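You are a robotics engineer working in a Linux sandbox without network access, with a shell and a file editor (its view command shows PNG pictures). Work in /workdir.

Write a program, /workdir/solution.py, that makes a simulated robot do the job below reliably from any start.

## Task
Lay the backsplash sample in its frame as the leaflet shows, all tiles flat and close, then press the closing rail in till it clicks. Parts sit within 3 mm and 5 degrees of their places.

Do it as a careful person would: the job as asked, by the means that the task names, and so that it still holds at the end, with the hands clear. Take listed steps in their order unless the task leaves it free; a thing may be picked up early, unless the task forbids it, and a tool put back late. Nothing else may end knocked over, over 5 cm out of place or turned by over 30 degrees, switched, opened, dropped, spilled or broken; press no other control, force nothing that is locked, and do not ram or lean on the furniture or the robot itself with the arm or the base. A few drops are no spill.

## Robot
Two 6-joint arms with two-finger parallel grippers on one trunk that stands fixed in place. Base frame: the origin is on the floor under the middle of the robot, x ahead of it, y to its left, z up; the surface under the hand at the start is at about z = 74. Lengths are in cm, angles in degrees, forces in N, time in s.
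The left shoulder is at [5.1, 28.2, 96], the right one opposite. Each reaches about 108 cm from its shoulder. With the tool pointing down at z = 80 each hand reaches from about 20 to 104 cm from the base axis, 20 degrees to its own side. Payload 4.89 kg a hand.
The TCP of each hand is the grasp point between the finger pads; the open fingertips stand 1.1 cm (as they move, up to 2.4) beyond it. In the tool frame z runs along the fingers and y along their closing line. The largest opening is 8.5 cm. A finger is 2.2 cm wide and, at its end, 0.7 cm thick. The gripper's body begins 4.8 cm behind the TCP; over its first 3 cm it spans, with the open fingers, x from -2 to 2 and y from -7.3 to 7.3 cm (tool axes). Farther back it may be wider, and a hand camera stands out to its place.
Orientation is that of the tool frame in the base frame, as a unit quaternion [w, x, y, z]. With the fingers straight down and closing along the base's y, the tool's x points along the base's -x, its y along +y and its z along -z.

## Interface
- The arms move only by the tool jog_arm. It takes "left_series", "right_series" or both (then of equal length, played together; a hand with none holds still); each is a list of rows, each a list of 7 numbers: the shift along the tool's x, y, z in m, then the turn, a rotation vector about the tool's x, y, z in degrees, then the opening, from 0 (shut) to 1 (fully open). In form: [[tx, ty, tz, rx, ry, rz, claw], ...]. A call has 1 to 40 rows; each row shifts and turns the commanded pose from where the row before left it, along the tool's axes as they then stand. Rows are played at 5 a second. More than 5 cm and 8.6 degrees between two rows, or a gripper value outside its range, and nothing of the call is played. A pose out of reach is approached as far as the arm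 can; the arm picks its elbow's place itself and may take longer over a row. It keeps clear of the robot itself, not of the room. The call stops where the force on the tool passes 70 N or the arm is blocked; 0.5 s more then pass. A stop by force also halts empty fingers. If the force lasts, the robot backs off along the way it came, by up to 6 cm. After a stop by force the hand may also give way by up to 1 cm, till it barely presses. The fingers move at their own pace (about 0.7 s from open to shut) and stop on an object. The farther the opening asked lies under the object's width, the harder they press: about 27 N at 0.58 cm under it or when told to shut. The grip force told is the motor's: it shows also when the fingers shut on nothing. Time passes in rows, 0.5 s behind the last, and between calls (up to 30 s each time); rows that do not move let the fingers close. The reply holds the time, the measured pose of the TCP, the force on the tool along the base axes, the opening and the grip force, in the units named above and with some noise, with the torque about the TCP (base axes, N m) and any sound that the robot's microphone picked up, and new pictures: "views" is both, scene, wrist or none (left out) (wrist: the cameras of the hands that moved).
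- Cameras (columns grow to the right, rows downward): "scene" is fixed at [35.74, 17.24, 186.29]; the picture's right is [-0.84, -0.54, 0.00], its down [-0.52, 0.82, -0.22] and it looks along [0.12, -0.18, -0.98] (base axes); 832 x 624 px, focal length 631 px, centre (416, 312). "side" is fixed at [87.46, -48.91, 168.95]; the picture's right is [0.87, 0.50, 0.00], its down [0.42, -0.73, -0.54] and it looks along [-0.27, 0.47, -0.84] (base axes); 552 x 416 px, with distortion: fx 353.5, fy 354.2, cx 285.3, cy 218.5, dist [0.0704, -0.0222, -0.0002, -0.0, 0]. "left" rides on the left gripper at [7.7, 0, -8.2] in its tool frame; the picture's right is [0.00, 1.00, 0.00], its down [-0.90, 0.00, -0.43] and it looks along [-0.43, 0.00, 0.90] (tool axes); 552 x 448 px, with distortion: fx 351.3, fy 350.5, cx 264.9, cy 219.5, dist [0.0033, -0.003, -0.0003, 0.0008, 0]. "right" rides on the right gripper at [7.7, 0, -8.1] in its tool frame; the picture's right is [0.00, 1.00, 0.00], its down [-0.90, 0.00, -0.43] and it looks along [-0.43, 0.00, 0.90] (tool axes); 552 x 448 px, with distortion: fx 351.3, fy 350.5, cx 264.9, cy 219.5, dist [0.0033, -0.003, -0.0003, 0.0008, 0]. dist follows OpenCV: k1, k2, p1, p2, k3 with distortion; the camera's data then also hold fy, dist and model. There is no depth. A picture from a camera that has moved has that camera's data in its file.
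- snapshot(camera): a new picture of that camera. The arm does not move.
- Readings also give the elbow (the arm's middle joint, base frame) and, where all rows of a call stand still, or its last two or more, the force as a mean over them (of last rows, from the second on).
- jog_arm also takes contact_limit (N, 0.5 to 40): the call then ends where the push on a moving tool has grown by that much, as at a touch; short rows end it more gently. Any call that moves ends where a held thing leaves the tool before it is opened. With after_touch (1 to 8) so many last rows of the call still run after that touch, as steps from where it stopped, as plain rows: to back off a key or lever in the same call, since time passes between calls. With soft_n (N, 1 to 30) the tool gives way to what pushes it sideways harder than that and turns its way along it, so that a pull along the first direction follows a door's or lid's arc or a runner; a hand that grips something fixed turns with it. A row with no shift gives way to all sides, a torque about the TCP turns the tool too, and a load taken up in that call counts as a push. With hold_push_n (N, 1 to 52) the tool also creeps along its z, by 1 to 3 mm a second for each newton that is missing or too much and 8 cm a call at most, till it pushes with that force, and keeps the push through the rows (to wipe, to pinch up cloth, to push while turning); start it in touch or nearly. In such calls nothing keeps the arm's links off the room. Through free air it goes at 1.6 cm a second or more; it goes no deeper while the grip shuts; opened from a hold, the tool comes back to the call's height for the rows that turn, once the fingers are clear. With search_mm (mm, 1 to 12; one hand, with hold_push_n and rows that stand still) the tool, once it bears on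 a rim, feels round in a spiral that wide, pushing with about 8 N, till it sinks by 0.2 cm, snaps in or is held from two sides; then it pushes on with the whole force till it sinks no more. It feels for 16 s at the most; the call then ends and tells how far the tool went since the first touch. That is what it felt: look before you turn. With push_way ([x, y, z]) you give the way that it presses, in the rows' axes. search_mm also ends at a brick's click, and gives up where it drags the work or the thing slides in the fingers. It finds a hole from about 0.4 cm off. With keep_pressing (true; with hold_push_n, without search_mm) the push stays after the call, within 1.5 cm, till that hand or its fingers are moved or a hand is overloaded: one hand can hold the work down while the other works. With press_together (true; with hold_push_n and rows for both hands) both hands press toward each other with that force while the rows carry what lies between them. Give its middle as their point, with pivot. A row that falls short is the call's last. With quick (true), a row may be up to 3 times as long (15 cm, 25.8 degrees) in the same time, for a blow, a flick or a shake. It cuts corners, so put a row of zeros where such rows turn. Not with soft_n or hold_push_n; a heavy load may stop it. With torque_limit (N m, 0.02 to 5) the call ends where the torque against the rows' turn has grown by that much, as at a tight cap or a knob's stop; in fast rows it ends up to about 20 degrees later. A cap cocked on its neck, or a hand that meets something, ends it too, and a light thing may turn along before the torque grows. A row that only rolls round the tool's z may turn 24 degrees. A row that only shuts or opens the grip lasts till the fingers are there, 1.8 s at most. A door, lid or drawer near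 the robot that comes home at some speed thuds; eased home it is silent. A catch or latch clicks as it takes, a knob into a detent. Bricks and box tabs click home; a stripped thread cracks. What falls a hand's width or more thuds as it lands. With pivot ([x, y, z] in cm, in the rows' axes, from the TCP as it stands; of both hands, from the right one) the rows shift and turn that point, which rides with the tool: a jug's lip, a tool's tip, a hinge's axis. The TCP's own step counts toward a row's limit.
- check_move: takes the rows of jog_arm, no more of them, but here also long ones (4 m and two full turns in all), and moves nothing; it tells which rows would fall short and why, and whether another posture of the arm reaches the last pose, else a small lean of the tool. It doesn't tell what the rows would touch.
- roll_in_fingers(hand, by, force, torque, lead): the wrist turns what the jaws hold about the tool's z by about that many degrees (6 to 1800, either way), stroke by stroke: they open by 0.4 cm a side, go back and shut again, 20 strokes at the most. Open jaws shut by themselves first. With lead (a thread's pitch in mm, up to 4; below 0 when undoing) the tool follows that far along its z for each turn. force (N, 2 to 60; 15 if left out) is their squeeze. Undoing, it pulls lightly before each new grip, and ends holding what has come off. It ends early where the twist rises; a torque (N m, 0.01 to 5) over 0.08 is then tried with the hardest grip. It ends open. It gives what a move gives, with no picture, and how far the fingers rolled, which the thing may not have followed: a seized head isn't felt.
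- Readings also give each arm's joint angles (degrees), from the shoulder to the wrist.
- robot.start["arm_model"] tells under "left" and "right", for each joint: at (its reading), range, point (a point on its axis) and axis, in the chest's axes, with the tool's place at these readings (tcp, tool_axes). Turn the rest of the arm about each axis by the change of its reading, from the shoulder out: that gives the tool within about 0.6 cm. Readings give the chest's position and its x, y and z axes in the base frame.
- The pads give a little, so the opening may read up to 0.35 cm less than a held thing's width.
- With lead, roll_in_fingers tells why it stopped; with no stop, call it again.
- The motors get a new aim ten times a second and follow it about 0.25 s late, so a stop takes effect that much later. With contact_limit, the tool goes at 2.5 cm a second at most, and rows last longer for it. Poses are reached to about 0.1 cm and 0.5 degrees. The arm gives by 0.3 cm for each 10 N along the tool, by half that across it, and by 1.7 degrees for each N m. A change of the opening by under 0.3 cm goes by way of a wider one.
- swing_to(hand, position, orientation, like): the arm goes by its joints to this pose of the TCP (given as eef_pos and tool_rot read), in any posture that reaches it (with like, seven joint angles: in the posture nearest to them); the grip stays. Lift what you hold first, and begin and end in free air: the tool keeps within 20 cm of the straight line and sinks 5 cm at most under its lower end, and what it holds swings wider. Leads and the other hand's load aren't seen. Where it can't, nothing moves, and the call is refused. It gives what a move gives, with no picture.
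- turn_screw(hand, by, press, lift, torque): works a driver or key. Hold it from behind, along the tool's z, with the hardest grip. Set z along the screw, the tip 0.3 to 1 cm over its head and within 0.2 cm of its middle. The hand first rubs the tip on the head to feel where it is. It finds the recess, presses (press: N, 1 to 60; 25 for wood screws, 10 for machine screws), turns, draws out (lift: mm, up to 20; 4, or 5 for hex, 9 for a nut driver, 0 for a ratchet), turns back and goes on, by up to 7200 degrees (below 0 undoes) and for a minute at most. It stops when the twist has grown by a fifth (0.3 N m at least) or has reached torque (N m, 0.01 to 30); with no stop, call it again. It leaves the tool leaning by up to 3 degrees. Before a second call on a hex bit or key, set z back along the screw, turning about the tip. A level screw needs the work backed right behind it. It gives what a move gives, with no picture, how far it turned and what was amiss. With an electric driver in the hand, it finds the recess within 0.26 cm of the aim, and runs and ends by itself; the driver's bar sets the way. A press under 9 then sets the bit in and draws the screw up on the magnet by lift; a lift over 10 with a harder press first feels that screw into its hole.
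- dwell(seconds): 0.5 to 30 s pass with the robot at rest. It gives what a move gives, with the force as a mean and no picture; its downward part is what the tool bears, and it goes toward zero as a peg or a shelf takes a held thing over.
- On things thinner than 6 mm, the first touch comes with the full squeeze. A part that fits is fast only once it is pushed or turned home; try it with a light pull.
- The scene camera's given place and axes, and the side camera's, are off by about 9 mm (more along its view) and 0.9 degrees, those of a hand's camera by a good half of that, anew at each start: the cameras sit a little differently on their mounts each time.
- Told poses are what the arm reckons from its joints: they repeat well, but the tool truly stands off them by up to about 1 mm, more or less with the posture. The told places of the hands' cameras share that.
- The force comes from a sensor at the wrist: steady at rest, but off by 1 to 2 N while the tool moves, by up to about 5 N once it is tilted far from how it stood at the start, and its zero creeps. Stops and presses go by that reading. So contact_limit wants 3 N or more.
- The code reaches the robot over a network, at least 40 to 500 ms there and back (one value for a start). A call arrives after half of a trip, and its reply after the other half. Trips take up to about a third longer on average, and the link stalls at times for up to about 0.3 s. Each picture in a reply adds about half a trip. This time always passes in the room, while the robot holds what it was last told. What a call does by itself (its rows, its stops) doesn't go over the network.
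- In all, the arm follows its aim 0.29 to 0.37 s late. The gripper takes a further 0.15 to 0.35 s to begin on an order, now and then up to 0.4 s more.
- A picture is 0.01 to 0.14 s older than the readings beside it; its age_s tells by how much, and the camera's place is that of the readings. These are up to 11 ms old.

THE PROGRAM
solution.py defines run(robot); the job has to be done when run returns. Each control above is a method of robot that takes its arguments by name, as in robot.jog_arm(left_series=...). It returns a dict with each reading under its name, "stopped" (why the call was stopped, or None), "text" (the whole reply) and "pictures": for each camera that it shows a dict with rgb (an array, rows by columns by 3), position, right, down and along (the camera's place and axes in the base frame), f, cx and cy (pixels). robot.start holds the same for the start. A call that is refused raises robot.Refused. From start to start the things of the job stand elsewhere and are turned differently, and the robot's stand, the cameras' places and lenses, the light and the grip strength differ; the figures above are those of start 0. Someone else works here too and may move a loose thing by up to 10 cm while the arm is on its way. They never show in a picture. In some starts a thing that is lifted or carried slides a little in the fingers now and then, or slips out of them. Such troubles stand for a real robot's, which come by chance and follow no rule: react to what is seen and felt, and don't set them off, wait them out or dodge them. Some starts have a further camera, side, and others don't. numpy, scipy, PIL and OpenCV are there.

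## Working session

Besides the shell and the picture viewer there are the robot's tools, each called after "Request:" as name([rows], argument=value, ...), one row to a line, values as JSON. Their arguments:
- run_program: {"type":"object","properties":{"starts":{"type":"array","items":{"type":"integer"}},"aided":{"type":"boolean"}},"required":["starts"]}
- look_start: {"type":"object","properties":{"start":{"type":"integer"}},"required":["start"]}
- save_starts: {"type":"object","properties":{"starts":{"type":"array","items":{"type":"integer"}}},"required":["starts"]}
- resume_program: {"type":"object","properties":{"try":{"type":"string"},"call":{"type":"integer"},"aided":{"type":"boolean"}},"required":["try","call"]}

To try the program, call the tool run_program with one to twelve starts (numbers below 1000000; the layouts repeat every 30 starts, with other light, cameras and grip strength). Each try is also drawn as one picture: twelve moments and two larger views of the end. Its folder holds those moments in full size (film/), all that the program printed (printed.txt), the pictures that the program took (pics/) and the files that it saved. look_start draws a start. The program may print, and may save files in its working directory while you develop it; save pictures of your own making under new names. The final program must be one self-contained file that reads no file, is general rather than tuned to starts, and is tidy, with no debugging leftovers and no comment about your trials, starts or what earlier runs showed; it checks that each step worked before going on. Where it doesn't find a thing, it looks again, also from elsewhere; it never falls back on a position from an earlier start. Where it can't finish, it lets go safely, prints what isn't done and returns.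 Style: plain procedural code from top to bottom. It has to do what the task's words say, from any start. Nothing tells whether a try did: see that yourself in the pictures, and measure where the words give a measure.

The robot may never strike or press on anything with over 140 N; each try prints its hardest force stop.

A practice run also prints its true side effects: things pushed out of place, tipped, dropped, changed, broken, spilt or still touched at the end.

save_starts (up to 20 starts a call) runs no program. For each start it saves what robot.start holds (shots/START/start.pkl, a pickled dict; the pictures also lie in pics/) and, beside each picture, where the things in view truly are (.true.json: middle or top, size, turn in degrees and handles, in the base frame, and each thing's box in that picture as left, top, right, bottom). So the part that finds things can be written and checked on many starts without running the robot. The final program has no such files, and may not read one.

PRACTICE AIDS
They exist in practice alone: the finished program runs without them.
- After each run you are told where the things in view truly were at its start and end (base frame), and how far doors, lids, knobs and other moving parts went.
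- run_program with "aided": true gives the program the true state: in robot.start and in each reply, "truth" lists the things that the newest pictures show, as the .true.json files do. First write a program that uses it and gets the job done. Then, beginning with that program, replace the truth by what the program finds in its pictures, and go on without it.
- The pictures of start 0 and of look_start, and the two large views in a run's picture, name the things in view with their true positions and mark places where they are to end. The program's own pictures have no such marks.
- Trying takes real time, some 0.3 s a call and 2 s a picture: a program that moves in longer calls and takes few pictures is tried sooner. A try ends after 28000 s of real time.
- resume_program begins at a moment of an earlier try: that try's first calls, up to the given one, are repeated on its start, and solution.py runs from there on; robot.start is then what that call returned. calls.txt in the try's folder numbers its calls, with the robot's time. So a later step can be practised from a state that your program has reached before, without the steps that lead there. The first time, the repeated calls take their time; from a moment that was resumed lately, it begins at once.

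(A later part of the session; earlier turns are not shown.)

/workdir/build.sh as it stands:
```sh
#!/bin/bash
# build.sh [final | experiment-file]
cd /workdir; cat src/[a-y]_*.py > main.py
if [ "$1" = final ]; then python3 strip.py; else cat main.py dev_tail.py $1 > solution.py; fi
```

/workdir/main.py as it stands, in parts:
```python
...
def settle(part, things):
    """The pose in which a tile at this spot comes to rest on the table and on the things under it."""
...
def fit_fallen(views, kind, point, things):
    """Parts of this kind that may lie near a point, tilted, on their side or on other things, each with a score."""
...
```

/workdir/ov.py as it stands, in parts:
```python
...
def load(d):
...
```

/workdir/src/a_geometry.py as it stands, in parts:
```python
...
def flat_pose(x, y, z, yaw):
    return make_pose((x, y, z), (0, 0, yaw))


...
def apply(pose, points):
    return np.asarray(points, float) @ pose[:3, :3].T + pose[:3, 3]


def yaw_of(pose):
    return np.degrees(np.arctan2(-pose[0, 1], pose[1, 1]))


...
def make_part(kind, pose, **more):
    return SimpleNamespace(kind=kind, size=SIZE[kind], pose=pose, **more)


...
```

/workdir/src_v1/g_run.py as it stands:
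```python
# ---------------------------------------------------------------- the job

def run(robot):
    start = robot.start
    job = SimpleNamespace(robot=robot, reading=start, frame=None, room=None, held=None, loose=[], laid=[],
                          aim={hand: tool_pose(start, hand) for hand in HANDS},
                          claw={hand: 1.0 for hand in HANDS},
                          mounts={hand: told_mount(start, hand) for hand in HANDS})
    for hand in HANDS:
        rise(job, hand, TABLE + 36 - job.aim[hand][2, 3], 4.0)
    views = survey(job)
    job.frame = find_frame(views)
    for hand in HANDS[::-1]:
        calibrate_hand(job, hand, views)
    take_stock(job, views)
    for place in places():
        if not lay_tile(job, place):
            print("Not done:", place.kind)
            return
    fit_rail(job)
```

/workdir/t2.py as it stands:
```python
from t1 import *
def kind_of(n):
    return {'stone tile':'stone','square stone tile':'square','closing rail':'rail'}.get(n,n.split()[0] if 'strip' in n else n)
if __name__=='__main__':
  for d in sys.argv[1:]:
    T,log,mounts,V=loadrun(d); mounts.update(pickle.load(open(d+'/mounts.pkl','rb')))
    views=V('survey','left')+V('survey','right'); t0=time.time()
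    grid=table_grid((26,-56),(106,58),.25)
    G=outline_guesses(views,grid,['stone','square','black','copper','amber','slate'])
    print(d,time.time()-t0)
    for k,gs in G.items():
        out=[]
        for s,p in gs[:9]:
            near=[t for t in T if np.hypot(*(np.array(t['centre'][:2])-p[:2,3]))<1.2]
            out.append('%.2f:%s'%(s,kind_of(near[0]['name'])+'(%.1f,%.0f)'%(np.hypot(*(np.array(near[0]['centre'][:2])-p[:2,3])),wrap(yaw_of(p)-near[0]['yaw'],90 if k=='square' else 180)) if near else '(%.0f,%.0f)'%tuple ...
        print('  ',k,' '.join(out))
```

```bash
cd /workdir && cat src/e_picking.py
```

```text
# ---------------------------------------------------------------- picking up and putting down

LOOK_BACK = (0, 0, -7.0, 0, 0, 0)
CARRY = WALL_TOP + 2.3
BEHIND = 1.8


def finger_room(things, tool, opening):
    """The least level distance from the fingers to things that stand higher than their tips."""
    tip = tip_depth(opening)
    points = apply(tool, [(x, side * (opening / 2 + out), tip - up) for x in (-1.1, 0, 1.1) for side in (-1, 1)
                          for out, up in ((0, 0), (0.7, 0), (1.3, 0.8))])
    return min(np.where(apply(np.linalg.inv(pose), points)[:, 2] < box[1, 2] - 0.3,
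                        distance_to(points, pose, box), 9).min() for boxes, pose in things for box in boxes)


def grip_on(part, along=0, lean=0):
    """The tool's pose in a part's axes when it grips the part across its width."""
    _, width, top = part.size
    tip = top - (0.8 if part.kind == "rail" else 1.0)
    height = tip + tip_depth(width) * np.cos(np.radians(lean)) + 1.1 * abs(np.sin(np.radians(lean)))
    return tool_down((along - (height - top + 0.5) * np.tan(np.radians(lean)), 0, height), 0, lean)


def ways_to_lay(job, hand, grip, place):
    """The turns (0 or 180) in which a hand can bring a part to its place with this grip, each with a cost."""
    target = job.frame @ place.pose
    if posture(hand, tool_down(target[:3, 3] + (0, 0, 6), 0)).stretch > ARM_FARTHEST:
        return []
    tools = {turn: [target @ flat_pose(0, -back, height, turn) @ grip for back in (0, BEHIND) for height in (0, 4)]
             for turn in (0, 180)}
    return [(crowding(job, hand, poses), turn) for turn, poses in tools.items() if reachable(hand, *poses)]


def choose_grip(job, part, place):
    """The best hand, way round, grip and opening for a part that is to go to a place, or None."""
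    length, width, _ = part.size
    things, options = obstacles(job, part), []
    for lean in (0, 12, -12, 24, -24, -36):
        for along in (0, 0.2 * length, -0.2 * length):
            grip = grip_on(part, along, lean)
            laying = {hand: min(ways_to_lay(job, hand, grip, place) + [(200, 0)])[0] for hand in HANDS}
            for turn in range(0, 360, 90 if length == width else 180):
                pose = part.pose @ flat_pose(0, 0, 0, turn)
                tools = [pose @ grip, moved(pose @ grip, LOOK_BACK), shifted(pose @ grip, (0, 0, CARRY))]
                gap = next((gap for gap in (2.0, 1.2, 0.6) if finger_room(things, tools[0], width + gap) > gap / 6), 0)
                for hand in HANDS:
                    if gap and reachable(hand, *tools):
                        arm = posture(hand, tools[0])
                        cost = (crowding(job, hand, tools) + laying[hand] + 4 * abs(lean) + 15 * abs(along)
                                - 20 * gap + abs(arm.roll) / 20 + arm.stretch / 2)
                        options.append((cost, hand, pose, grip, width + gap))
    if options: note("grip", part.kind, part.pose[:3, 3], *[(o[0], o[1], step_between(grip_on(part), o[3])[[0, 4]], o[4], crowding(job, o[1], [o[2] @ o[3]])) for o in [min(options, key=lambda option: option[0])]][0])
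    return min(options, key=lambda option: option[0])[1:] if options else None


def refit_part(job, views, part):
    """Refine a part's pose in close pictures. False if it is not where it was."""
    others, free = obstacles(job, part), not part.flat or part.kind == "rail"
    shape = make_shape(body_of(part), TINT[part.kind] if part.flat else None)
    steps = step_grid((0, 1.0, 0.1), (1, 1.0, 0.1), (5, 8, 1)) * (1 if part.flat else 0.4)
    pose = search_pose(views, shape, part.pose, steps, others)
    pose, support = fit_pose(views, shape, pose, (0.5, 0.5, 0.3 * (len(views) > 1), 0, 0, 3), others=others)
    if free:
        slack = (0.2, 0.2, 0.1 * (len(views) > 1), 0, 0, 1)
        pose, support = fit_pose(views, make_shape(shape.boxes), pose, slack, (3, 2, 2), others)
    note("refit", part.kind, step_between(part.pose, pose)[[0, 1, 2, 5]], found_both_ways(support, 2), true_step(part.kind, pose), support=support, view=views[-1], fits=[(shape, pose)])
    doubted = misses_at(job, part.pose) > 0 or not part.flat
    if share_found(support) < 0.4 or (found_both_ways(support, 2) < 0.45 and not doubted):
        job.missed.append(part.pose)
        return False
    part.pose = pose
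    return True


def pick_up(job, part, place):
    """Grip a loose part and lift it. False if it was not there or the grip failed."""
    choice = choose_grip(job, part, place)
    if choice is None:
        return False
    hand, part.pose, grip, opening = choice
    take_turn(job, hand)
    views = []
    if part.kind == "rail":
        views.append(look_at(job, hand, part.pose[:3, 3], 26, yaw_of(part.pose) + 90 - yaw_of(job.aim[hand])))
    if travel(job, hand, moved(part.pose @ grip, LOOK_BACK), opening):
        return False
    if not refit_part(job, views + [look(job, hand)], part):
        return False
    goal = part.pose @ grip
    move(job, hand, moved(goal, (0, 0, -2.0, 0, 0, 0)))
    feel(job, hand, goal, 5.0, 0.3)
    if step_between(goal, where(job, hand))[2] > -0.5:
        set_fingers(job, hand, 0)
        width, (length, *across) = job.reading[hand + "_width"], part.size
        across.sort(key=lambda size: abs(size - width))
        note("gripped", part.kind, width, job.reading[hand + "_grip_force"], step_between(goal, where(job, hand)))
        if abs(across[0] - width) < 0.25:
            grip = moved(grip, step_between(goal, where(job, hand)) * (1, 0, 1, 0, 1, 0))
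            job.held = SimpleNamespace(kind=part.kind, size=(length, *across), pose=np.linalg.inv(grip), hand=hand,
                                       origin=part.pose, flat=part.flat and across[0] >= across[1])
            job.loose = [other for other in job.loose if other is not part]
            rise(job, hand, max(TABLE + CARRY - part.pose[2, 3], 2.5), 1.0)
            return True
        set_fingers(job, hand, opening)
    move(job, hand, moved(job.aim[hand], LOOK_BACK))
    job.missed.append(part.pose)
    return False


def held_pose(job):
    return where(job, job.held.hand) @ job.held.pose


def let_go(job):
    held, job.held = job.held, None
    set_fingers(job, held.hand, held.size[1] + 0.55)
    move(job, held.hand, moved(job.aim[held.hand], (0, 0, -2.0, 0, 0, 0)), 0.7)


def free_spot(job, place):
    """A pose on the bare table for the held part, near where it came from, with room for the fingers round it and
    within reach of this hand and of one that can lay it."""
    held = job.held
    grid = table_grid(MAP_LOW, MAP_HIGH, 1.0)
    cells = np.dstack([grid, np.full(grid.shape[:2], TABLE)])
    room = np.min([job.room[..., 1] - 4] + [distance_to(cells, pose, boxes[0]) for boxes, pose in obstacles(job)], 0)
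    if job.holder is not None:
        room = np.minimum(room, distance_to(cells, job.holder, HOLDER))
    outline = [(x, y, 0) for x in np.linspace(-0.5, 0.5, 7) * held.size[0]
               for y in np.linspace(-0.5, 0.5, 5) * (held.size[1] + 4)]
    grip, upright, options = np.linalg.inv(held.pose), grip_on(held), []
    layers = [hand for hand in HANDS if ways_to_lay(job, hand, upright, place)]
    for x, y in table_grid((38, -36), (82, 37), 2.0).reshape(-1, 2):
        for yaw in range(0, 360, 45):
            pose = flat_pose(x, y, TABLE, yaw)
            gap = ndimage.map_coordinates(room, (apply(pose, outline)[:, :2] - MAP_LOW).T, order=1).min()
            if gap > 0.5 and reachable(held.hand, pose @ grip, shifted(pose @ grip, (0, 0, CARRY))):
                again = [crowding(job, hand, [pose @ upright]) for hand in layers if reachable(hand, pose @ upright)]
                options.append((crowding(job, held.hand, [pose @ grip]) + min(again + [300]) - 10 * min(gap, 5)
                                + np.linalg.norm((pose - held.origin)[:2, 3])
                                + abs(wrap(yaw - yaw_of(held.origin))) / 15, pose))
    return min(options, key=lambda option: option[0])[1] if options else held.origin


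def put_down(job, place):
    """Set the held part down where it can be gripped afresh; the rail goes back where it stood."""
    held, hand, grip = job.held, job.held.hand, np.linalg.inv(job.held.pose)
    rise(job, hand, max(TABLE + CARRY + 0.7 - held_pose(job)[2, 3], 0), 1.0)
    spot = job.holder if held.kind == "rail" else free_spot(job, place)
    travel(job, hand, shifted(spot, (0, 0, TABLE + CARRY + 0.7 - spot[2, 3])) @ grip, pace=3.0)
    look(job, hand)
    feel(job, hand, shifted(spot, (0, 0, -0.6)) @ grip, 4.0, 0.25)
    height = held_pose(job)[2, 3] - spot[2, 3]
    note("put down", held.kind, spot[:3, 3], height, held.size)
    let_go(job)
    rise(job, hand, 4.0)
    if height > 1.0:
        raise Slipped(spot)
    job.loose.append(make_part(held.kind, spot, flat=True))


def fetch(job, place):
    """Get a part for this place into a hand, in a grip in which it can be laid. False if that takes another go."""
    target = job.frame @ place.pose
    parts = [part for part in job.loose if part.kind == place.kind]
    part = min(parts, key=lambda part: np.linalg.norm((part.pose - target)[:2, 3]) + 99 * part.flat, default=None)
    if part is None or not pick_up(job, part, place):
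        look_again(job)
        return False
    if job.held.kind == "rail" and job.holder is None:
        job.holder = job.held.origin
    if job.held.flat and ways_to_lay(job, job.held.hand, np.linalg.inv(job.held.pose), place):
        return True
    put_down(job, place)
    return False
```

```bash
cd /workdir && cat src/f_laying.py src/g_run.py dev_tail.py
```

```text
# ---------------------------------------------------------------- laying tiles

def bring_over(job, place, tool_at):
    """Carry the held part to tool_at(turn) and refit the frame from there. Returns the turn, or None."""
    held, outward = job.held, job.frame[:3, 0] * (1 if place.last else -1)
    ways = ways_to_lay(job, held.hand, np.linalg.inv(held.pose), place)
    _, turn = min(ways, key=lambda way: way[0] - 10 * tool_at(way[1])[:3, 0] @ outward)
    if travel(job, held.hand, tool_at(turn), pace=3.0):
        return None
    view = look(job, held.hand)
    note("held", held.kind, true_step(held.kind, held_pose(job)))
    return turn if follow_frame(job, [view], obstacles(job)[1:] + [(body_of(held), held_pose(job))]) else None


def start_over(job, place):
    """Put down a part that would not go in, and see that the frame is still where it was."""
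    put_down(job, place)
    if not follow_frame(job, [look_at(job, job.hand, job.frame[:3, 3], 34)], obstacles(job)[1:]):
        look_again(job)


def set_in(job, place, attempt):
    """Put the held tile on the frame's floor, a finger's room behind its place and against the side it abuts.
    The tile that closes a wide row dips one end first and is levelled once that end touches its neighbour
    (or, at every other attempt, the wall). Returns where the tile lies in the frame, or None if it is still held."""
    held, hand = job.held, job.held.hand
    length, width, _ = held.size
    tight = place.last and width > BEHIND
    side = 1 if place.last and (attempt % 2 or not tight) else -1
    dip, height = (np.degrees(0.75 / length), 0.8) if tight else (0, 0.45)

    def tool_at(turn, gap=0.5, height=CARRY - FLOOR, dip=0):
        end = shifted(place.pose, (side * (length / 2 - gap), -BEHIND, height)) @ make_pose(turn=(0, side * dip, 0))
        return job.frame @ end @ flat_pose(-side * length / 2, 0, 0, turn) @ np.linalg.inv(held.pose)

    turn = bring_over(job, place, tool_at)
    if turn is None:
        return None
    move(job, hand, tool_at(turn, 0.5, 2.2, dip), 0.7)
    if feel(job, hand, tool_at(turn, 0.5, height, dip), 4.0, 0.2):
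        note("early", step_between(tool_at(turn, 0, 0) @ held.pose, held_pose(job)), true_step(held.kind, held_pose(job)))
        return None
    for _ in range(2):
        touched = feel(job, hand, tool_at(turn, -0.9, height, dip), 3.5, 0.06)
        gap = side * (tool_at(turn, 0, height, dip) - job.aim[hand])[:3, 3] @ job.frame[:3, 0]
        note("nudged", gap, bool(touched), job.reading[hand + "_wrist_force"])
        if gap < 0.15:
            break
    if not touched or (tight and feel(job, hand, tool_at(turn, gap, height - 0.1), 5.0, 0.06)):
        note("not level", step_between(tool_at(turn, 0, 0) @ held.pose, held_pose(job)), job.reading[hand + "_wrist_force"])
        move(job, hand, shifted(job.aim[hand], -0.1 * side * job.frame[:3, 0]))
        return None
    feel(job, hand, tool_at(turn, gap + 0.02, -0.3), 4.0, 0.12)
    lying = np.linalg.inv(job.frame) @ held_pose(job)
    note("landed", lying[:3, 3] - place.pose[:3, 3], bool(job.reading["stopped"]), job.reading[hand + "_wrist_force"])
    let_go(job)
    return flat_pose(place.pose[0, 3], lying[1, 3], FLOOR, 0)


def push_home(job, place, lying):
    """Push a tile from behind, with the edges of both fingers, up to the row before it."""
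    hand, (length, width, _) = job.hand, place.size
    opening = min(length - 3.8, 7.0)

    def tool_at(v, height, turn):
        return job.frame @ tool_down((lying[0, 3], v - width / 2 - 1.1, FLOOR + height + tip_depth(opening)), turn)

    start, end = lying[1, 3] - 0.5, place.pose[1, 3]
    ways = {turn: [tool_at(start, 2.4, turn), tool_at(end, 0, turn)] for turn in (90, -90)}
    turn = min(ways, key=lambda turn: crowding(job, hand, ways[turn]) - turn / 90
               + 999 * (not reachable(hand, *ways[turn])))
    move(job, hand, tool_at(start, 2.4, turn), 3.0, opening)
    if not feel(job, hand, tool_at(start, 0.3, turn), 5.0, 0.3):
        for _ in range(3):
            short = (tool_at(end, 0.3, turn) - where(job, hand))[:3, 3] @ job.frame[:3, 1]
            if short < 0.04 or feel(job, hand, shifted(job.aim[hand], short * job.frame[:3, 1]), 9.0, 0.2):
                break
        note("pushed", step_between(tool_at(end, 0.3, turn), where(job, hand)), bool(job.reading["stopped"]), job.reading[hand + "_wrist_force"])
        move(job, hand, shifted(job.aim[hand], -0.4 * job.frame[:3, 1]))
    rise(job, hand, 3.0)


def measure_tile(job, place, swing):
    """Where a tile lies in the frame, seen from straight over its free edge; None if it is not near its place."""
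    edge = apply(job.frame @ place.pose, (-0.3 * place.pose[0, 3], -place.size[1] / 2, 0))
    view = look_at(job, job.hand, edge, 27, swing, 0.03)
    shape = make_shape(body_of(place))
    follow_frame(job, [view], obstacles(job)[1:] + [(shape.boxes, job.frame @ place.pose)])
    steps = step_grid((1, 0.6, 0.05), (5, 4, 1)) - (0, 0.35, 0, 0, 0, 0)
    pose = search_pose([view], shape, job.frame @ place.pose, steps, [(FRAME, job.frame)])
    pose, support = fit_pose([view], shape, pose, (0.1, 0.2, 0, 0, 0, 1.5), (3, 2, 2), [(FRAME, job.frame)])
    note("check", place.kind, step_between(job.frame @ place.pose, pose)[[0, 1, 5]], true_step(place.kind, job.frame @ place.pose), support=support, view=view, fits=[(shape, pose)], place=place, laid=list(job.laid), frame=job.frame)
    return np.linalg.inv(job.frame) @ pose if share_found(support) > 0.45 else None


def lay_tile(job, place, attempt):
    """Set the held tile in, push it home and see that it is there. False if it had to be put down again."""
    lying = set_in(job, place, attempt)
    if lying is None:
        start_over(job, place)
        return False
    for tolerance in (0.17, 0.22, 0.28):
        push_home(job, place, lying)
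        seen = measure_tile(job, place, 0)
        seen = measure_tile(job, place, 90) if seen is None else seen
        off = step_between(place.pose, lying if seen is None else seen)
        if abs(off[1]) < tolerance and abs(off[5]) < 10 * tolerance and abs(off[0]) < 0.28:
            return True
        lying = shifted(place.pose, (0, min(off[1] - np.radians(abs(off[5])) * place.size[0] / 2, 0), 0))
    raise Slipped(job.frame @ place.pose)


# ---------------------------------------------------------------- the closing rail

def press_rail(job, place):
    """Press on the rail with shut fingers, in its middle and then over its pegs, till it has clicked."""
    hand = job.hand

    def tool_at(u, height, yaw):
        return job.frame @ place.pose @ tool_down((u, 0, place.size[2] + height + tip_depth(0)), yaw)

    for u, force in ((0, 15), (-8, 30), (8, 30)):
        ways = {yaw: [tool_at(u, 0, yaw), tool_at(u, 3, yaw)] for yaw in (0, 90, 180, 270)}
        yaw = min(ways, key=lambda yaw: crowding(job, hand, ways[yaw]) + 999 * (not reachable(hand, *ways[yaw]))
                  + abs(wrap(yaw_of(ways[yaw][0]) - yaw_of(job.aim[hand]))) / 10)
        move(job, hand, tool_at(u, 3, yaw), 3.0)
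        set_fingers(job, hand, 0)
        feel(job, hand, tool_at(u, -0.3, yaw), 5.0, 0.2)
        height = -step_between(tool_at(u, 0, yaw), where(job, hand))[2]
        if -0.2 < height < 0.7:
            play(job, hand, [job.aim[hand]] * 6, hold_push_n=force)
            height = -step_between(tool_at(u, 0, yaw), where(job, hand))[2]
        move(job, hand, tool_at(u, 3, yaw))
        note("pressed", u, height, job.sounds)
        if abs(height) > 0.3:
            raise Slipped(job.frame @ place.pose)
        if any("snap" in sound or "click" in sound for sound in job.sounds):
            return True
    return False


def fit_rail(job, place, attempt):
    """Feel the held rail's pegs into their holes and press it home. False if it had to be put down again."""
    held, hand = job.held, job.held.hand

    def tool_at(turn, height=CARRY - FLOOR + 0.7):
        return job.frame @ place.pose @ flat_pose(0, -0.05, height, turn) @ np.linalg.inv(held.pose)

    def in_holes():
        note("rail at", step_between(job.frame @ place.pose, held_pose(job)), job.reading["stopped"])
        return held_pose(job)[2, 3] < TABLE + FLOOR + 0.72

    turn = bring_over(job, place, tool_at)
    if turn is not None:
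        job.sounds.clear()
        move(job, hand, tool_at(turn, 2.4), 0.7)
        feel(job, hand, tool_at(turn, 0.5), 5.0, 0.1)
        for _ in range(3):
            if not in_holes():
                play(job, hand, [job.aim[hand]] * 2, hold_push_n=12, search_mm=4)
        if in_holes():
            let_go(job)
            return press_rail(job, place)
    start_over(job, place)
    return False


# ---------------------------------------------------------------- the job

def get_bearings(job):
    """Find the frame, the things that stand round it and the parts. False if the frame was not found."""
    for hand in HANDS:
        rise(job, hand, TABLE + 36 - job.aim[hand][2, 3], 4.0)
    views = survey(job, LOW_SPOTS + HIGH_SPOTS)
    if not locate_frame(job, views) and not locate_frame(job, views + survey(job, OTHER_SPOTS)):
        return False
    map_room(job, views)
    take_stock(job, views)
    if not all_known(job):
        look_again(job)
    return True


def fill_place(job, place):
    """Fetch a part and fit it in its place, starting over where it slips or does not go in."""
    fit = fit_rail if place.kind == "rail" else lay_tile
    for attempt in range(10):
        checkpoint(job)
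        try:
            if fetch(job, place) and fit(job, place, attempt):
                return True
        except Slipped as slip:
            print("Looking for the", place.kind, "part, which is not where it should be.")
            recover(job, place.kind, slip.args[0])
    return False


def run(robot):
    start = robot.start
    job = SimpleNamespace(robot=robot, reading=start, hand=None, held=None, frame=None, room=None, holder=None,
                          loose=[], laid=[], missed=[], sounds=[],
                          aim={hand: tool_pose(start, hand) for hand in HANDS},
                          claw={hand: 1.0 for hand in HANDS},
                          mounts={hand: told_mount(start, hand) for hand in HANDS})
    if get_bearings(job):
        for place in PLACES:
            if not fill_place(job, place):
                break
            job.laid.append(place)
    left_out = [place.kind for place in PLACES[len(job.laid):]]
    print("Not done: " + ", ".join(left_out) if left_out else "All tiles are laid and the rail is in.")


# ================================================================ development wrapper
import pickle, traceback, time, copy, os
np.set_printoptions(precision=2, suppress=True, linewidth=220)
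DEV = SimpleNamespace(calls=[], notes=[], truth=[], job=None, t=0, points={}, base=0)
def kind_of(n):
    return {'stone tile': 'stone', 'square stone tile': 'square', 'closing rail': 'rail'}.get(n, n.split()[0] if 'strip' in n else n)
def note(*a, support=None, view=None, quiet=False, **k):
    if quiet: return
    s = '' if support is None else ' sup %.2f ' % share_found(support) + ' '.join('%d:%d/%d' % (e, g, n) for e, (g, n) in support.items())
    line_ = '#%d t%.0f ' % (DEV.base + len(DEV.calls) - 1, DEV.t) + ' '.join(str(np.round(x, 2)) if isinstance(x, (float, np.ndarray)) else str(x) for x in a) + s
    DEV.notes.append(dict(text=line_, call=None if view is None else view['call'], mounts=dict(DEV.job.mounts) if DEV.job else None, **k))
    open('notes.txt', 'a').write(line_ + '\n')
def checkpoint(job):
    DEV.points[DEV.base + len(DEV.calls) - 1] = copy.deepcopy({k: v for k, v in vars(job).items() if k not in ('robot', 'reading', 'room')})
    note('checkpoint', len(job.laid))
class Spy:
    def __init__(s, robot): s.r = robot; s.start = robot.start; s.Refused = robot.Refused; s.keep('start', {}, robot.start)
    def keep(s, name, kw, r):
        DEV.t = r['t']
        DEV.calls.append(dict({k: v for k, v in r.items() if k != 'pictures'}, name=name, kw=kw, pictures={c: {k: v for k, v in p.items() if k != 'rgb'} for c, p in r['pictures'].items()}))
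        for t in r.get('truth', []):
            if len(DEV.calls) < 50 and not any(o['name'] == t['name'] and np.hypot(*(np.array(o['centre']) - t['centre'])[:2]) < 1 for o in DEV.truth): DEV.truth.append(t)
        extra = [l for l in r['text'].split('\n') if any(w in l for w in ('leant', 'heard', 'sound', 'click', 'thud', 'left the tool'))]
        if extra and name != 'start': note('SAID', *[l[:150] for l in extra])
        return r
    def __getattr__(s, name): return lambda **kw: s.keep(name, kw, getattr(s.r, name)(**kw))
_look = look
def look(job, hand):
    DEV.job = job; v = _look(job, hand); v['call'] = len(DEV.calls) - 1; return v
def true_step(kind, pose):
    T = [t for t in DEV.calls[-1].get('truth', []) if kind_of(t['name']) == kind]
    if not T: return ''
    c = apply(pose, (0, 0, SIZE[kind][2] / 2 - 0.5 * (kind == 'rail'))); t = min(T, key=lambda t: np.linalg.norm(c - t['centre']))
    return 'true%s y%.1f tilt%s' % (np.round((t['centre'] - c) @ pose[:3, :3], 2), wrap(t['yaw'] - yaw_of(pose), 90), t['tilt'])
def restored(robot, run_dir, call):
    points, room = pickle.load(open('/workdir/runs/%s/points.pkl' % run_dir, 'rb'))
    DEV.base = call
    DEV.job = SimpleNamespace(robot=robot, reading=robot.start, room=room, **dict(dict(sounds=[]), **points[call]))
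    for p in DEV.job.loose: p.size = SIZE[p.kind]
    return DEV.job
def carry_on(job):
    for place in PLACES[len(job.laid):]:
        if not fill_place(job, place): break
        job.laid.append(place)
    print('laid', len(job.laid))
_run = run
def run(robot):
    try: globals().get('experiment', _run)(Spy(robot))
    except Exception: print(traceback.format_exc()[-700:])
    finally:
        pickle.dump((DEV.calls, DEV.notes, DEV.truth), open('log.pkl', 'wb'))
        pickle.dump((DEV.points, DEV.job.room.astype('f') if DEV.job and DEV.job.room is not None else None), open('points.pkl', 'wb'))
```

```bash
cd /workdir; cat t26.py; cat x2.py; cat x1.py; ls runs
```

```text
from ov import *
from t2 import kind_of
import main,time
N={}
main.note=lambda *a,**k:N.update(k)
ims=[]
for d in sys.argv[1:]:
  calls,notes,T,view=load(d); extra=[]
  for n in notes:
    if 'fallen' not in n: continue
    kind,last,idx,things,F=n['fallen']; V=[view(i,n['mounts']) for i in idx]; t0=time.time()
    t=min([t for i in idx for t in calls[i]['truth'] if kind_of(t['name'])==kind and t['centre'][2]!=76.0 or kind_of(t['name'])==kind=='pearl'],key=lambda t:np.linalg.norm((last[:3,3]-t['centre'])[:2]))
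    p=max(fit_fallen(V,kind,last[:3,3],things+extra),key=lambda p:p.score)
    err=lambda p:t['centre']-apply(p.pose,(0,0,p.size[2]/2-.45*(kind=='rail')))
    P=sorted(N['parts'],key=lambda p:-p.score)
    print(kind,'%.0fs'%(time.time()-t0),'true tilt',t['tilt'],'|',*['%.2f e%s t%.0f w%.1f;'%(q.score,err(q),np.degrees(np.arccos(q.pose[2,2])),q.size[1]) for q in P[:3]],'far:',['%.2f'%q.score for q in P if np.linalg.norm(err(q))>1.5][:2])
    if p: extra.append((body_of(p),p.pose)); ims.append(draw(V[1],[(body_of(p),p.pose)],text=kind))
sheet(ims,4,.85)

def drop(job, kind, u, v, yaw, speed=(0, 0)):
    part = [p for p in job.loose if p.kind == kind][0]
    place = [p for p in PLACES if p.kind == kind][-1]
    if not pick_up(job, part, place): return print('no pick', kind)
    hand, held = job.hand, job.held
    if kind == 'pearl':
        travel(job, hand, flat_pose(52, -8, 104, 0) @ make_pose(turn=(50, 0, 0)) @ tool_down((0, 0, 0), 0))
        travel(job, 'left', flat_pose(52, 12, 102, 0) @ make_pose(turn=(-70, 0, 0)) @ tool_down((0, 0, 0), 0))
        note('under', view=look(job, 'left')); park(job, 'left')
    tools = [job.frame @ flat_pose(u, v, CARRY, yaw + t) @ np.linalg.inv(held.pose) for t in (0, 180)]
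    tool = min(tools, key=lambda t: abs(posture(hand, t).roll))
    way = job.frame[:3, :2] @ speed
    travel(job, hand, shifted(tool, -3 * way), pace=3)
    job.held = None
    rows = [(step_between(tool, shifted(tool, way)) / (100, 100, 100, 1, 1, 1)).tolist() + [job.claw[hand] if k < 2 else (held.size[1] + 1.5) / 8.5] for k in range(6)]
    job.reading = job.robot.jog_arm(**{hand + '_series': rows}, views='none'); job.aim[hand] = where(job, hand)
    job.claw[hand] = 1.0
    find_fallen(job, kind, shifted(tool, way) @ held.pose)
    T = [t for c in DEV.calls[-7:] for t in c.get('truth', []) if kind_of(t['name']) == kind]
    t = min(T, key=lambda t: np.linalg.norm((tool[:3, 3] - t['centre'])[:2]))
    print(kind, apply(np.linalg.inv(job.frame), t['centre']), wrap(t['yaw'] - yaw_of(job.frame)), t['tilt'])
def experiment(robot):
    job = restored(robot, '015_start27', 187)
    drop(job, 'copper', 9, -6, 20)
    drop(job, 'pearl', -3, -8, 10, (0, 2))
    drop(job, 'square', 3, 1.2, 20)
    drop(job, 'stone', -3, 6, 25, (-1, 0))
    drop(job, 'stone', -13, -5, 10)
    drop(job, 'square', 19, 3, 40, (2, 0))
    drop(job, 'rail', 17, -20, 20, (0, 2))

def said(job, what):
    r = job.reading; h = job.hand
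    print(what, r[h + '_eef_pos'], r[h + '_wrist_force'], r[h + '_wrist_torque'], r[h + '_width'], [l[:330] for l in r['text'].split('\n') if not l.startswith(('t:', 'left', 'right', 'chest'))])
def experiment(robot):
    job = restored(robot, '015_start17', 339)
    place = PLACES[-1]
    fetch(job, place)
    fit_rail(job, place, 0)
    hand = job.hand
    rel = lambda: step_between(job.frame @ place.pose, held_pose(job))
    print('landed', rel())
    play(job, hand, [job.aim[hand]] * 2, hold_push_n=12, search_mm=4); said(job, 'search'); print(rel())
    look(job, hand); print(true_step('rail', job.frame @ place.pose))
    let_go(job); rise(job, hand, 1.0); look(job, hand); print('let go', true_step('rail', job.frame @ place.pose))
    yaw = yaw_of(job.aim[hand]) - yaw_of(job.frame)
    top = lambda u, z: job.frame @ tool_down((u, -11.5, FLOOR + 1.5 + z + tip_depth(0)), yaw)
    move(job, hand, top(0, 2), opening=0); set_fingers(job, hand, 0)
    feel(job, hand, top(0, -0.5), 5, 0.2); said(job, 'touch'); print(step_between(top(0, 0), where(job, hand)))
    for f in (10, 20, 30, 40, 50):
        play(job, hand, [job.aim[hand]] * 6, hold_push_n=f); said(job, 'press %d' % f); print(step_between(top(0, 0), where(job, hand)))
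        if 'click' in job.reading['text']: break
    move(job, hand, top(0, 6)); look(job, hand); print(true_step('rail', job.frame @ place.pose))
003_start24
004_start22
005_start22
006_start22
007_start0
007_start1
007_start13
007_start24
007_start28
007_start4
010_start20
010_start6
011_start20
011_start6
012_start20
012_start6
013_start10
013_start20
013_start26
013_start3
014_start12
014_start13
014_start17
014_start19
014_start2
014_start26
014_start27
014_start37
014_start41
014_start5
014_start54
014_start8
015_start17
015_start27
016_start17
017_start27
```

View /workdir/start0/pics/000_scene.png

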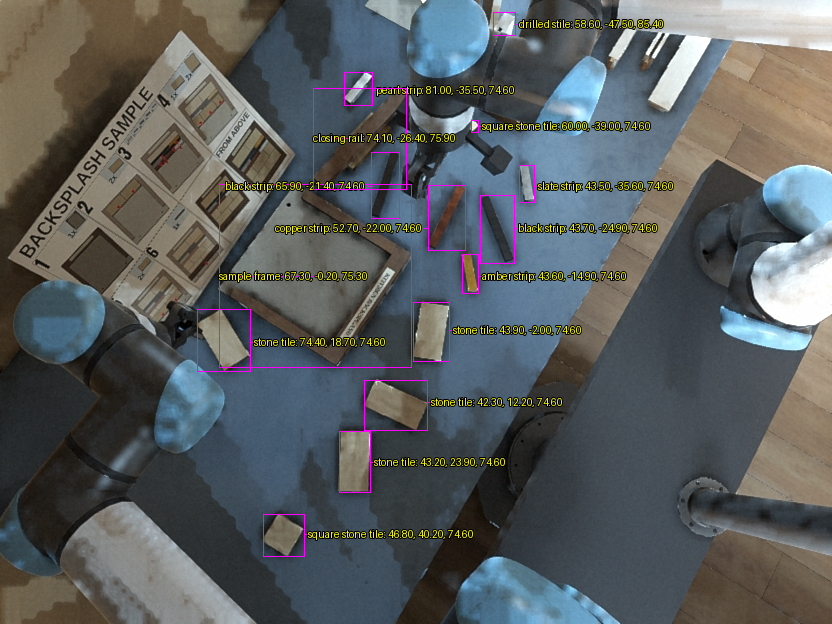

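```bash
cd /workdir && ./build.sh && cat ov.py && cat > t28.py <<'E'
from ov import *
from t2 import kind_of
import main,time
N={}
main.note=lambda *a,**k:N.update(k)
calls,notes,T,view=load('017_start27')
n=[n for n in notes if 'fallen' in n][5]
kind,last,idx,things,F=n['fallen']; V=[view(i,n['mounts']) for i in idx]
t=min([t for i in idx for t in calls[i]['truth'] if kind_of(t['name'])==kind],key=lambda t:np.linalg.norm((last[:3,3]-t['centre'])[:2]))
print(t)
print([(b[0,1]-b[0,0],p[:3,3].round(1)) for b,p in things if np.linalg.norm((p[:3,3]-t['centre'])[:2])<15])
P=fit_fallen(V,kind,last[:3,3],things)
for p in P: print(p.pose[:3,3].round(2),round(p.score,2),round(np.degrees(np.arccos(p.pose[2,2]))))
E
python3 t28.py
```

```text
"""ov.py RUN PATTERN [cols] [scale] : overlays of notes whose text matches"""
import sys,re,pickle,glob
from main import *
from show import sheet
np.set_printoptions(precision=2,suppress=True,linewidth=200)
def load(d):
    d=d if d.startswith('runs/') else 'runs/'+d
    calls,notes,T=pickle.load(open(d+'/log.pkl','rb'))
    files=[f for f in sorted(glob.glob(d+'/pics/*.png')) if '/000_' not in f]; idx=[i for i,c in enumerate(calls) if i and c['pictures']]; files=dict(zip(idx[::-1],files[::-1]))
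    def view(i,mounts):
        r=dict(calls[i]); h=[c for c in r['pictures'] if c in HANDS][0]
        rgb=cv2.imread(files[i])[:,:,::-1]
        r['pictures']={h:dict(r['pictures'][h],rgb=rgb)}
        v=make_view(r,h,dict(mounts)); v['rgb']=rgb; v['call']=i
        return v
    return calls,notes,T,view
def draw(v,fits,others=(),up=1,gain=True,text=''):
    im=v['rgb'].astype('f')
    if gain: im=255*(im/255)**0.75
    im=cv2.resize(im.astype(np.uint8),None,fx=up,fy=up,interpolation=cv2.INTER_CUBIC)
    m=cv2.resize(unhidden(v),im.shape[1::-1]); cs,_=cv2.findContours((m<.5).astype(np.uint8),cv2.RETR_LIST,cv2.CHAIN_APPROX_SIMPLE); cv2.drawContours(im,cs,-1,(255,255,0),1)
    for (b,p),c in zip(fits,[(0,255,0),(255,0,255),(0,255,255),(255,0,0)]*5):
        pts,_,_=outline_points(v,b if hasattr(b,'boxes') else make_shape(b),p,others)
        if len(pts):
            for x,y in (project(v,apply(p,pts))+.5)*up-.5: cv2.circle(im,(int(x*16),int(y*16)),16,c,-1,cv2.LINE_AA,4)
    cv2.putText(im,text,(4,16),0,.5,(255,255,255),1)
    return im
if __name__=='__main__':
    ims=[]
    for d in sys.argv[1].split(','):
        calls,notes,T,view=load(d); by={}
        for n in notes:
            if n['call'] is not None and re.search(sys.argv[2],n['text']): by.setdefault(n['call'],[]).append(n)
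        for c,ns in by.items():
            ims.append(draw(view(c,ns[0]['mounts']),sum([n.get('fits',[]) for n in ns],[]),sum([list(n.get('others',[])) for n in ns],[]),text=d[-7:]+' '+ns[0]['text'][:40]))
    sheet(ims[:12],int(sys.argv[3]) if len(sys.argv)>3 else 3,float(sys.argv[4]) if len(sys.argv)>4 else 1)
{'name': 'square stone tile', 'centre': [62.1, -21.4, 74.6], 'size': [5.0, 5.0, 1.2], 'yaw': 42.0, 'tilt': 0, 'foot_top_z': [74.0, 75.2]}
[(array([9.98, 4.98, 1.2 ]), array([66.9, -8.2, 75.4])), (array([6.98, 1.63, 1.2 ]), array([63.6, -9.6, 75.4])), (array([12.98,  1.63,  1.2 ]), array([62. , -6.5, 75.4]))]/workdir/t28.py:13: RuntimeWarning: invalid value encountered in arccos
  for p in P: print(p.pose[:3,3].round(2),round(p.score,2),round(np.degrees(np.arccos(p.pose[2,2]))))
Traceback (most recent call last):
  File "/workdir/t28.py", line 13, in <module>
    for p in P: print(p.pose[:3,3].round(2),round(p.score,2),round(np.degrees(np.arccos(p.pose[2,2]))))
                                                             ~~~~~^^^^^^^^^^^^^^^^^^^^^^^^^^^^^^^^^^^^
ValueError: cannot convert float NaN to integer
```

```bash
cd /workdir && sed -i 's/np.arccos(p.pose\[2,2\])/np.arccos(min(1,p.pose[2,2]))/' t28.py && cat >> t28.py <<'E'
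print(F[:3,3],yaw_of(F), apply(np.linalg.inv(F),t['centre']))
part=make_part(kind,flat_pose(62.1,-21.4,74,42))
print(settle(part,things))
E
python3 t28.py
```

```text
{'name': 'square stone tile', 'centre': [62.1, -21.4, 74.6], 'size': [5.0, 5.0, 1.2], 'yaw': 42.0, 'tilt': 0, 'foot_top_z': [74.0, 75.2]}
[(array([9.98, 4.98, 1.2 ]), array([66.9, -8.2, 75.4])), (array([6.98, 1.63, 1.2 ]), array([63.6, -9.6, 75.4])), (array([12.98,  1.63,  1.2 ]), array([62. , -6.5, 75.4]))]
[ 62.08 -21.39  74.  ] 0.83 0
[ 62.08 -21.39  74.  ] 0.83 0
[ 62.08 -21.39  74.  ] 0.83 0
[ 62.08 -21.39  74.  ] 0.83 0
[ 62.08 -21.39  74.  ] 0.83 0
[ 59.9  -12.53  76.68] 0.42 2
[ 58.52 -13.    76.7 ] 0.3 0
[ 59.9  -12.54  76.68] 0.41 2
[ 60.06 -17.29  75.36] -0.41 31
[ 60.06 -17.34  75.37] -0.38 31
[ 59.95 -17.44  74.  ] -0.5 0
[ 65.11 -12.66  76.68] 0.23 2
[59.53 -2.94 74.  ] -91.40689329328202 [18.39  3.02  0.6 ]
[[  0.74  -0.67   0.    62.1 ]
 [  0.67   0.74   0.   -21.4 ]
 [  0.     0.     1.    74.  ]
 [  0.     0.     0.     1.  ]]
```

```bash
cd /workdir && sed -i 's/np.arccos(q.pose\[2,2\])/np.arccos(min(1,q.pose[2,2]))/; s/if p: extra.append/print("   at",p.pose[:3,3]);\n    if p: extra.append/' t26.py && python3 t26.py 017_start27
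```

```text
copper 3s true tilt 10 | 0.78 e[ 0.15 -0.4   0.03] t10 w1.6; 0.78 e[ 0.15 -0.4   0.03] t10 w1.6; 0.64 e[ 0.05 -0.46 -0.16] t9 w1.2; far: ['0.17', '0.09']
   at [ 53.95 -10.9   76.38]
pearl 3s true tilt 0 | 0.90 e[ 0.03 -0.06  0.02] t0 w1.6; 0.90 e[ 0.03 -0.06  0.02] t0 w1.6; 0.90 e[ 0.03 -0.06  0.02] t0 w1.6; far: ['0.60', '0.46']
   at [50.37  0.36 75.38]
square 2s true tilt 18 | 1.00 e[-0.02 -0.06  0.04] t19 w5.0; 1.00 e[-0.02 -0.06  0.04] t19 w5.0; 0.43 e[-7.12 -9.98 -0.28] t0 w5.0; far: ['0.43', '0.43']
   at [60.31 -6.14 76.29]
stone 2s true tilt 1 | 0.98 e[-0.06 -0.04  0.02] t0 w5.0; 0.98 e[-0.06 -0.04  0.02] t0 w5.0; 0.28 e[7.8  6.79 0.51] t8 w5.0; far: ['0.28', '0.28']
   at [65.56 -0.06 76.58]
stone 2s true tilt 23 | 0.97 e[-0.    0.01 -0.04] t23 w5.0; 0.97 e[-0.    0.01 -0.04] t23 w5.0; 0.97 e[-0.    0.01 -0.04] t23 w5.0; far: ['0.34', '0.24']
   at [54.52 10.86 75.99]
square 2s true tilt 0 | 0.42 e[ 2.2  -8.9  -2.68] t2 w5.0; 0.42 e[-0.04  0.3  -1.71] t32 w5.0; 0.39 e[-0.05  0.31 -1.71] t32 w5.0; far: ['0.42', '0.42']
   at [ 59.9  -12.53  76.68]
rail 5s true tilt 0 | 0.97 e[-0.03 -0.11 -0.04] t2 w2.8; 0.97 e[-0.03 -0.11 -0.04] t2 w2.8; 0.97 e[-0.03 -0.11 -0.04] t2 w2.8; far: ['0.09', '0.08']
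   at [ 39.54 -19.38  74.89]
```

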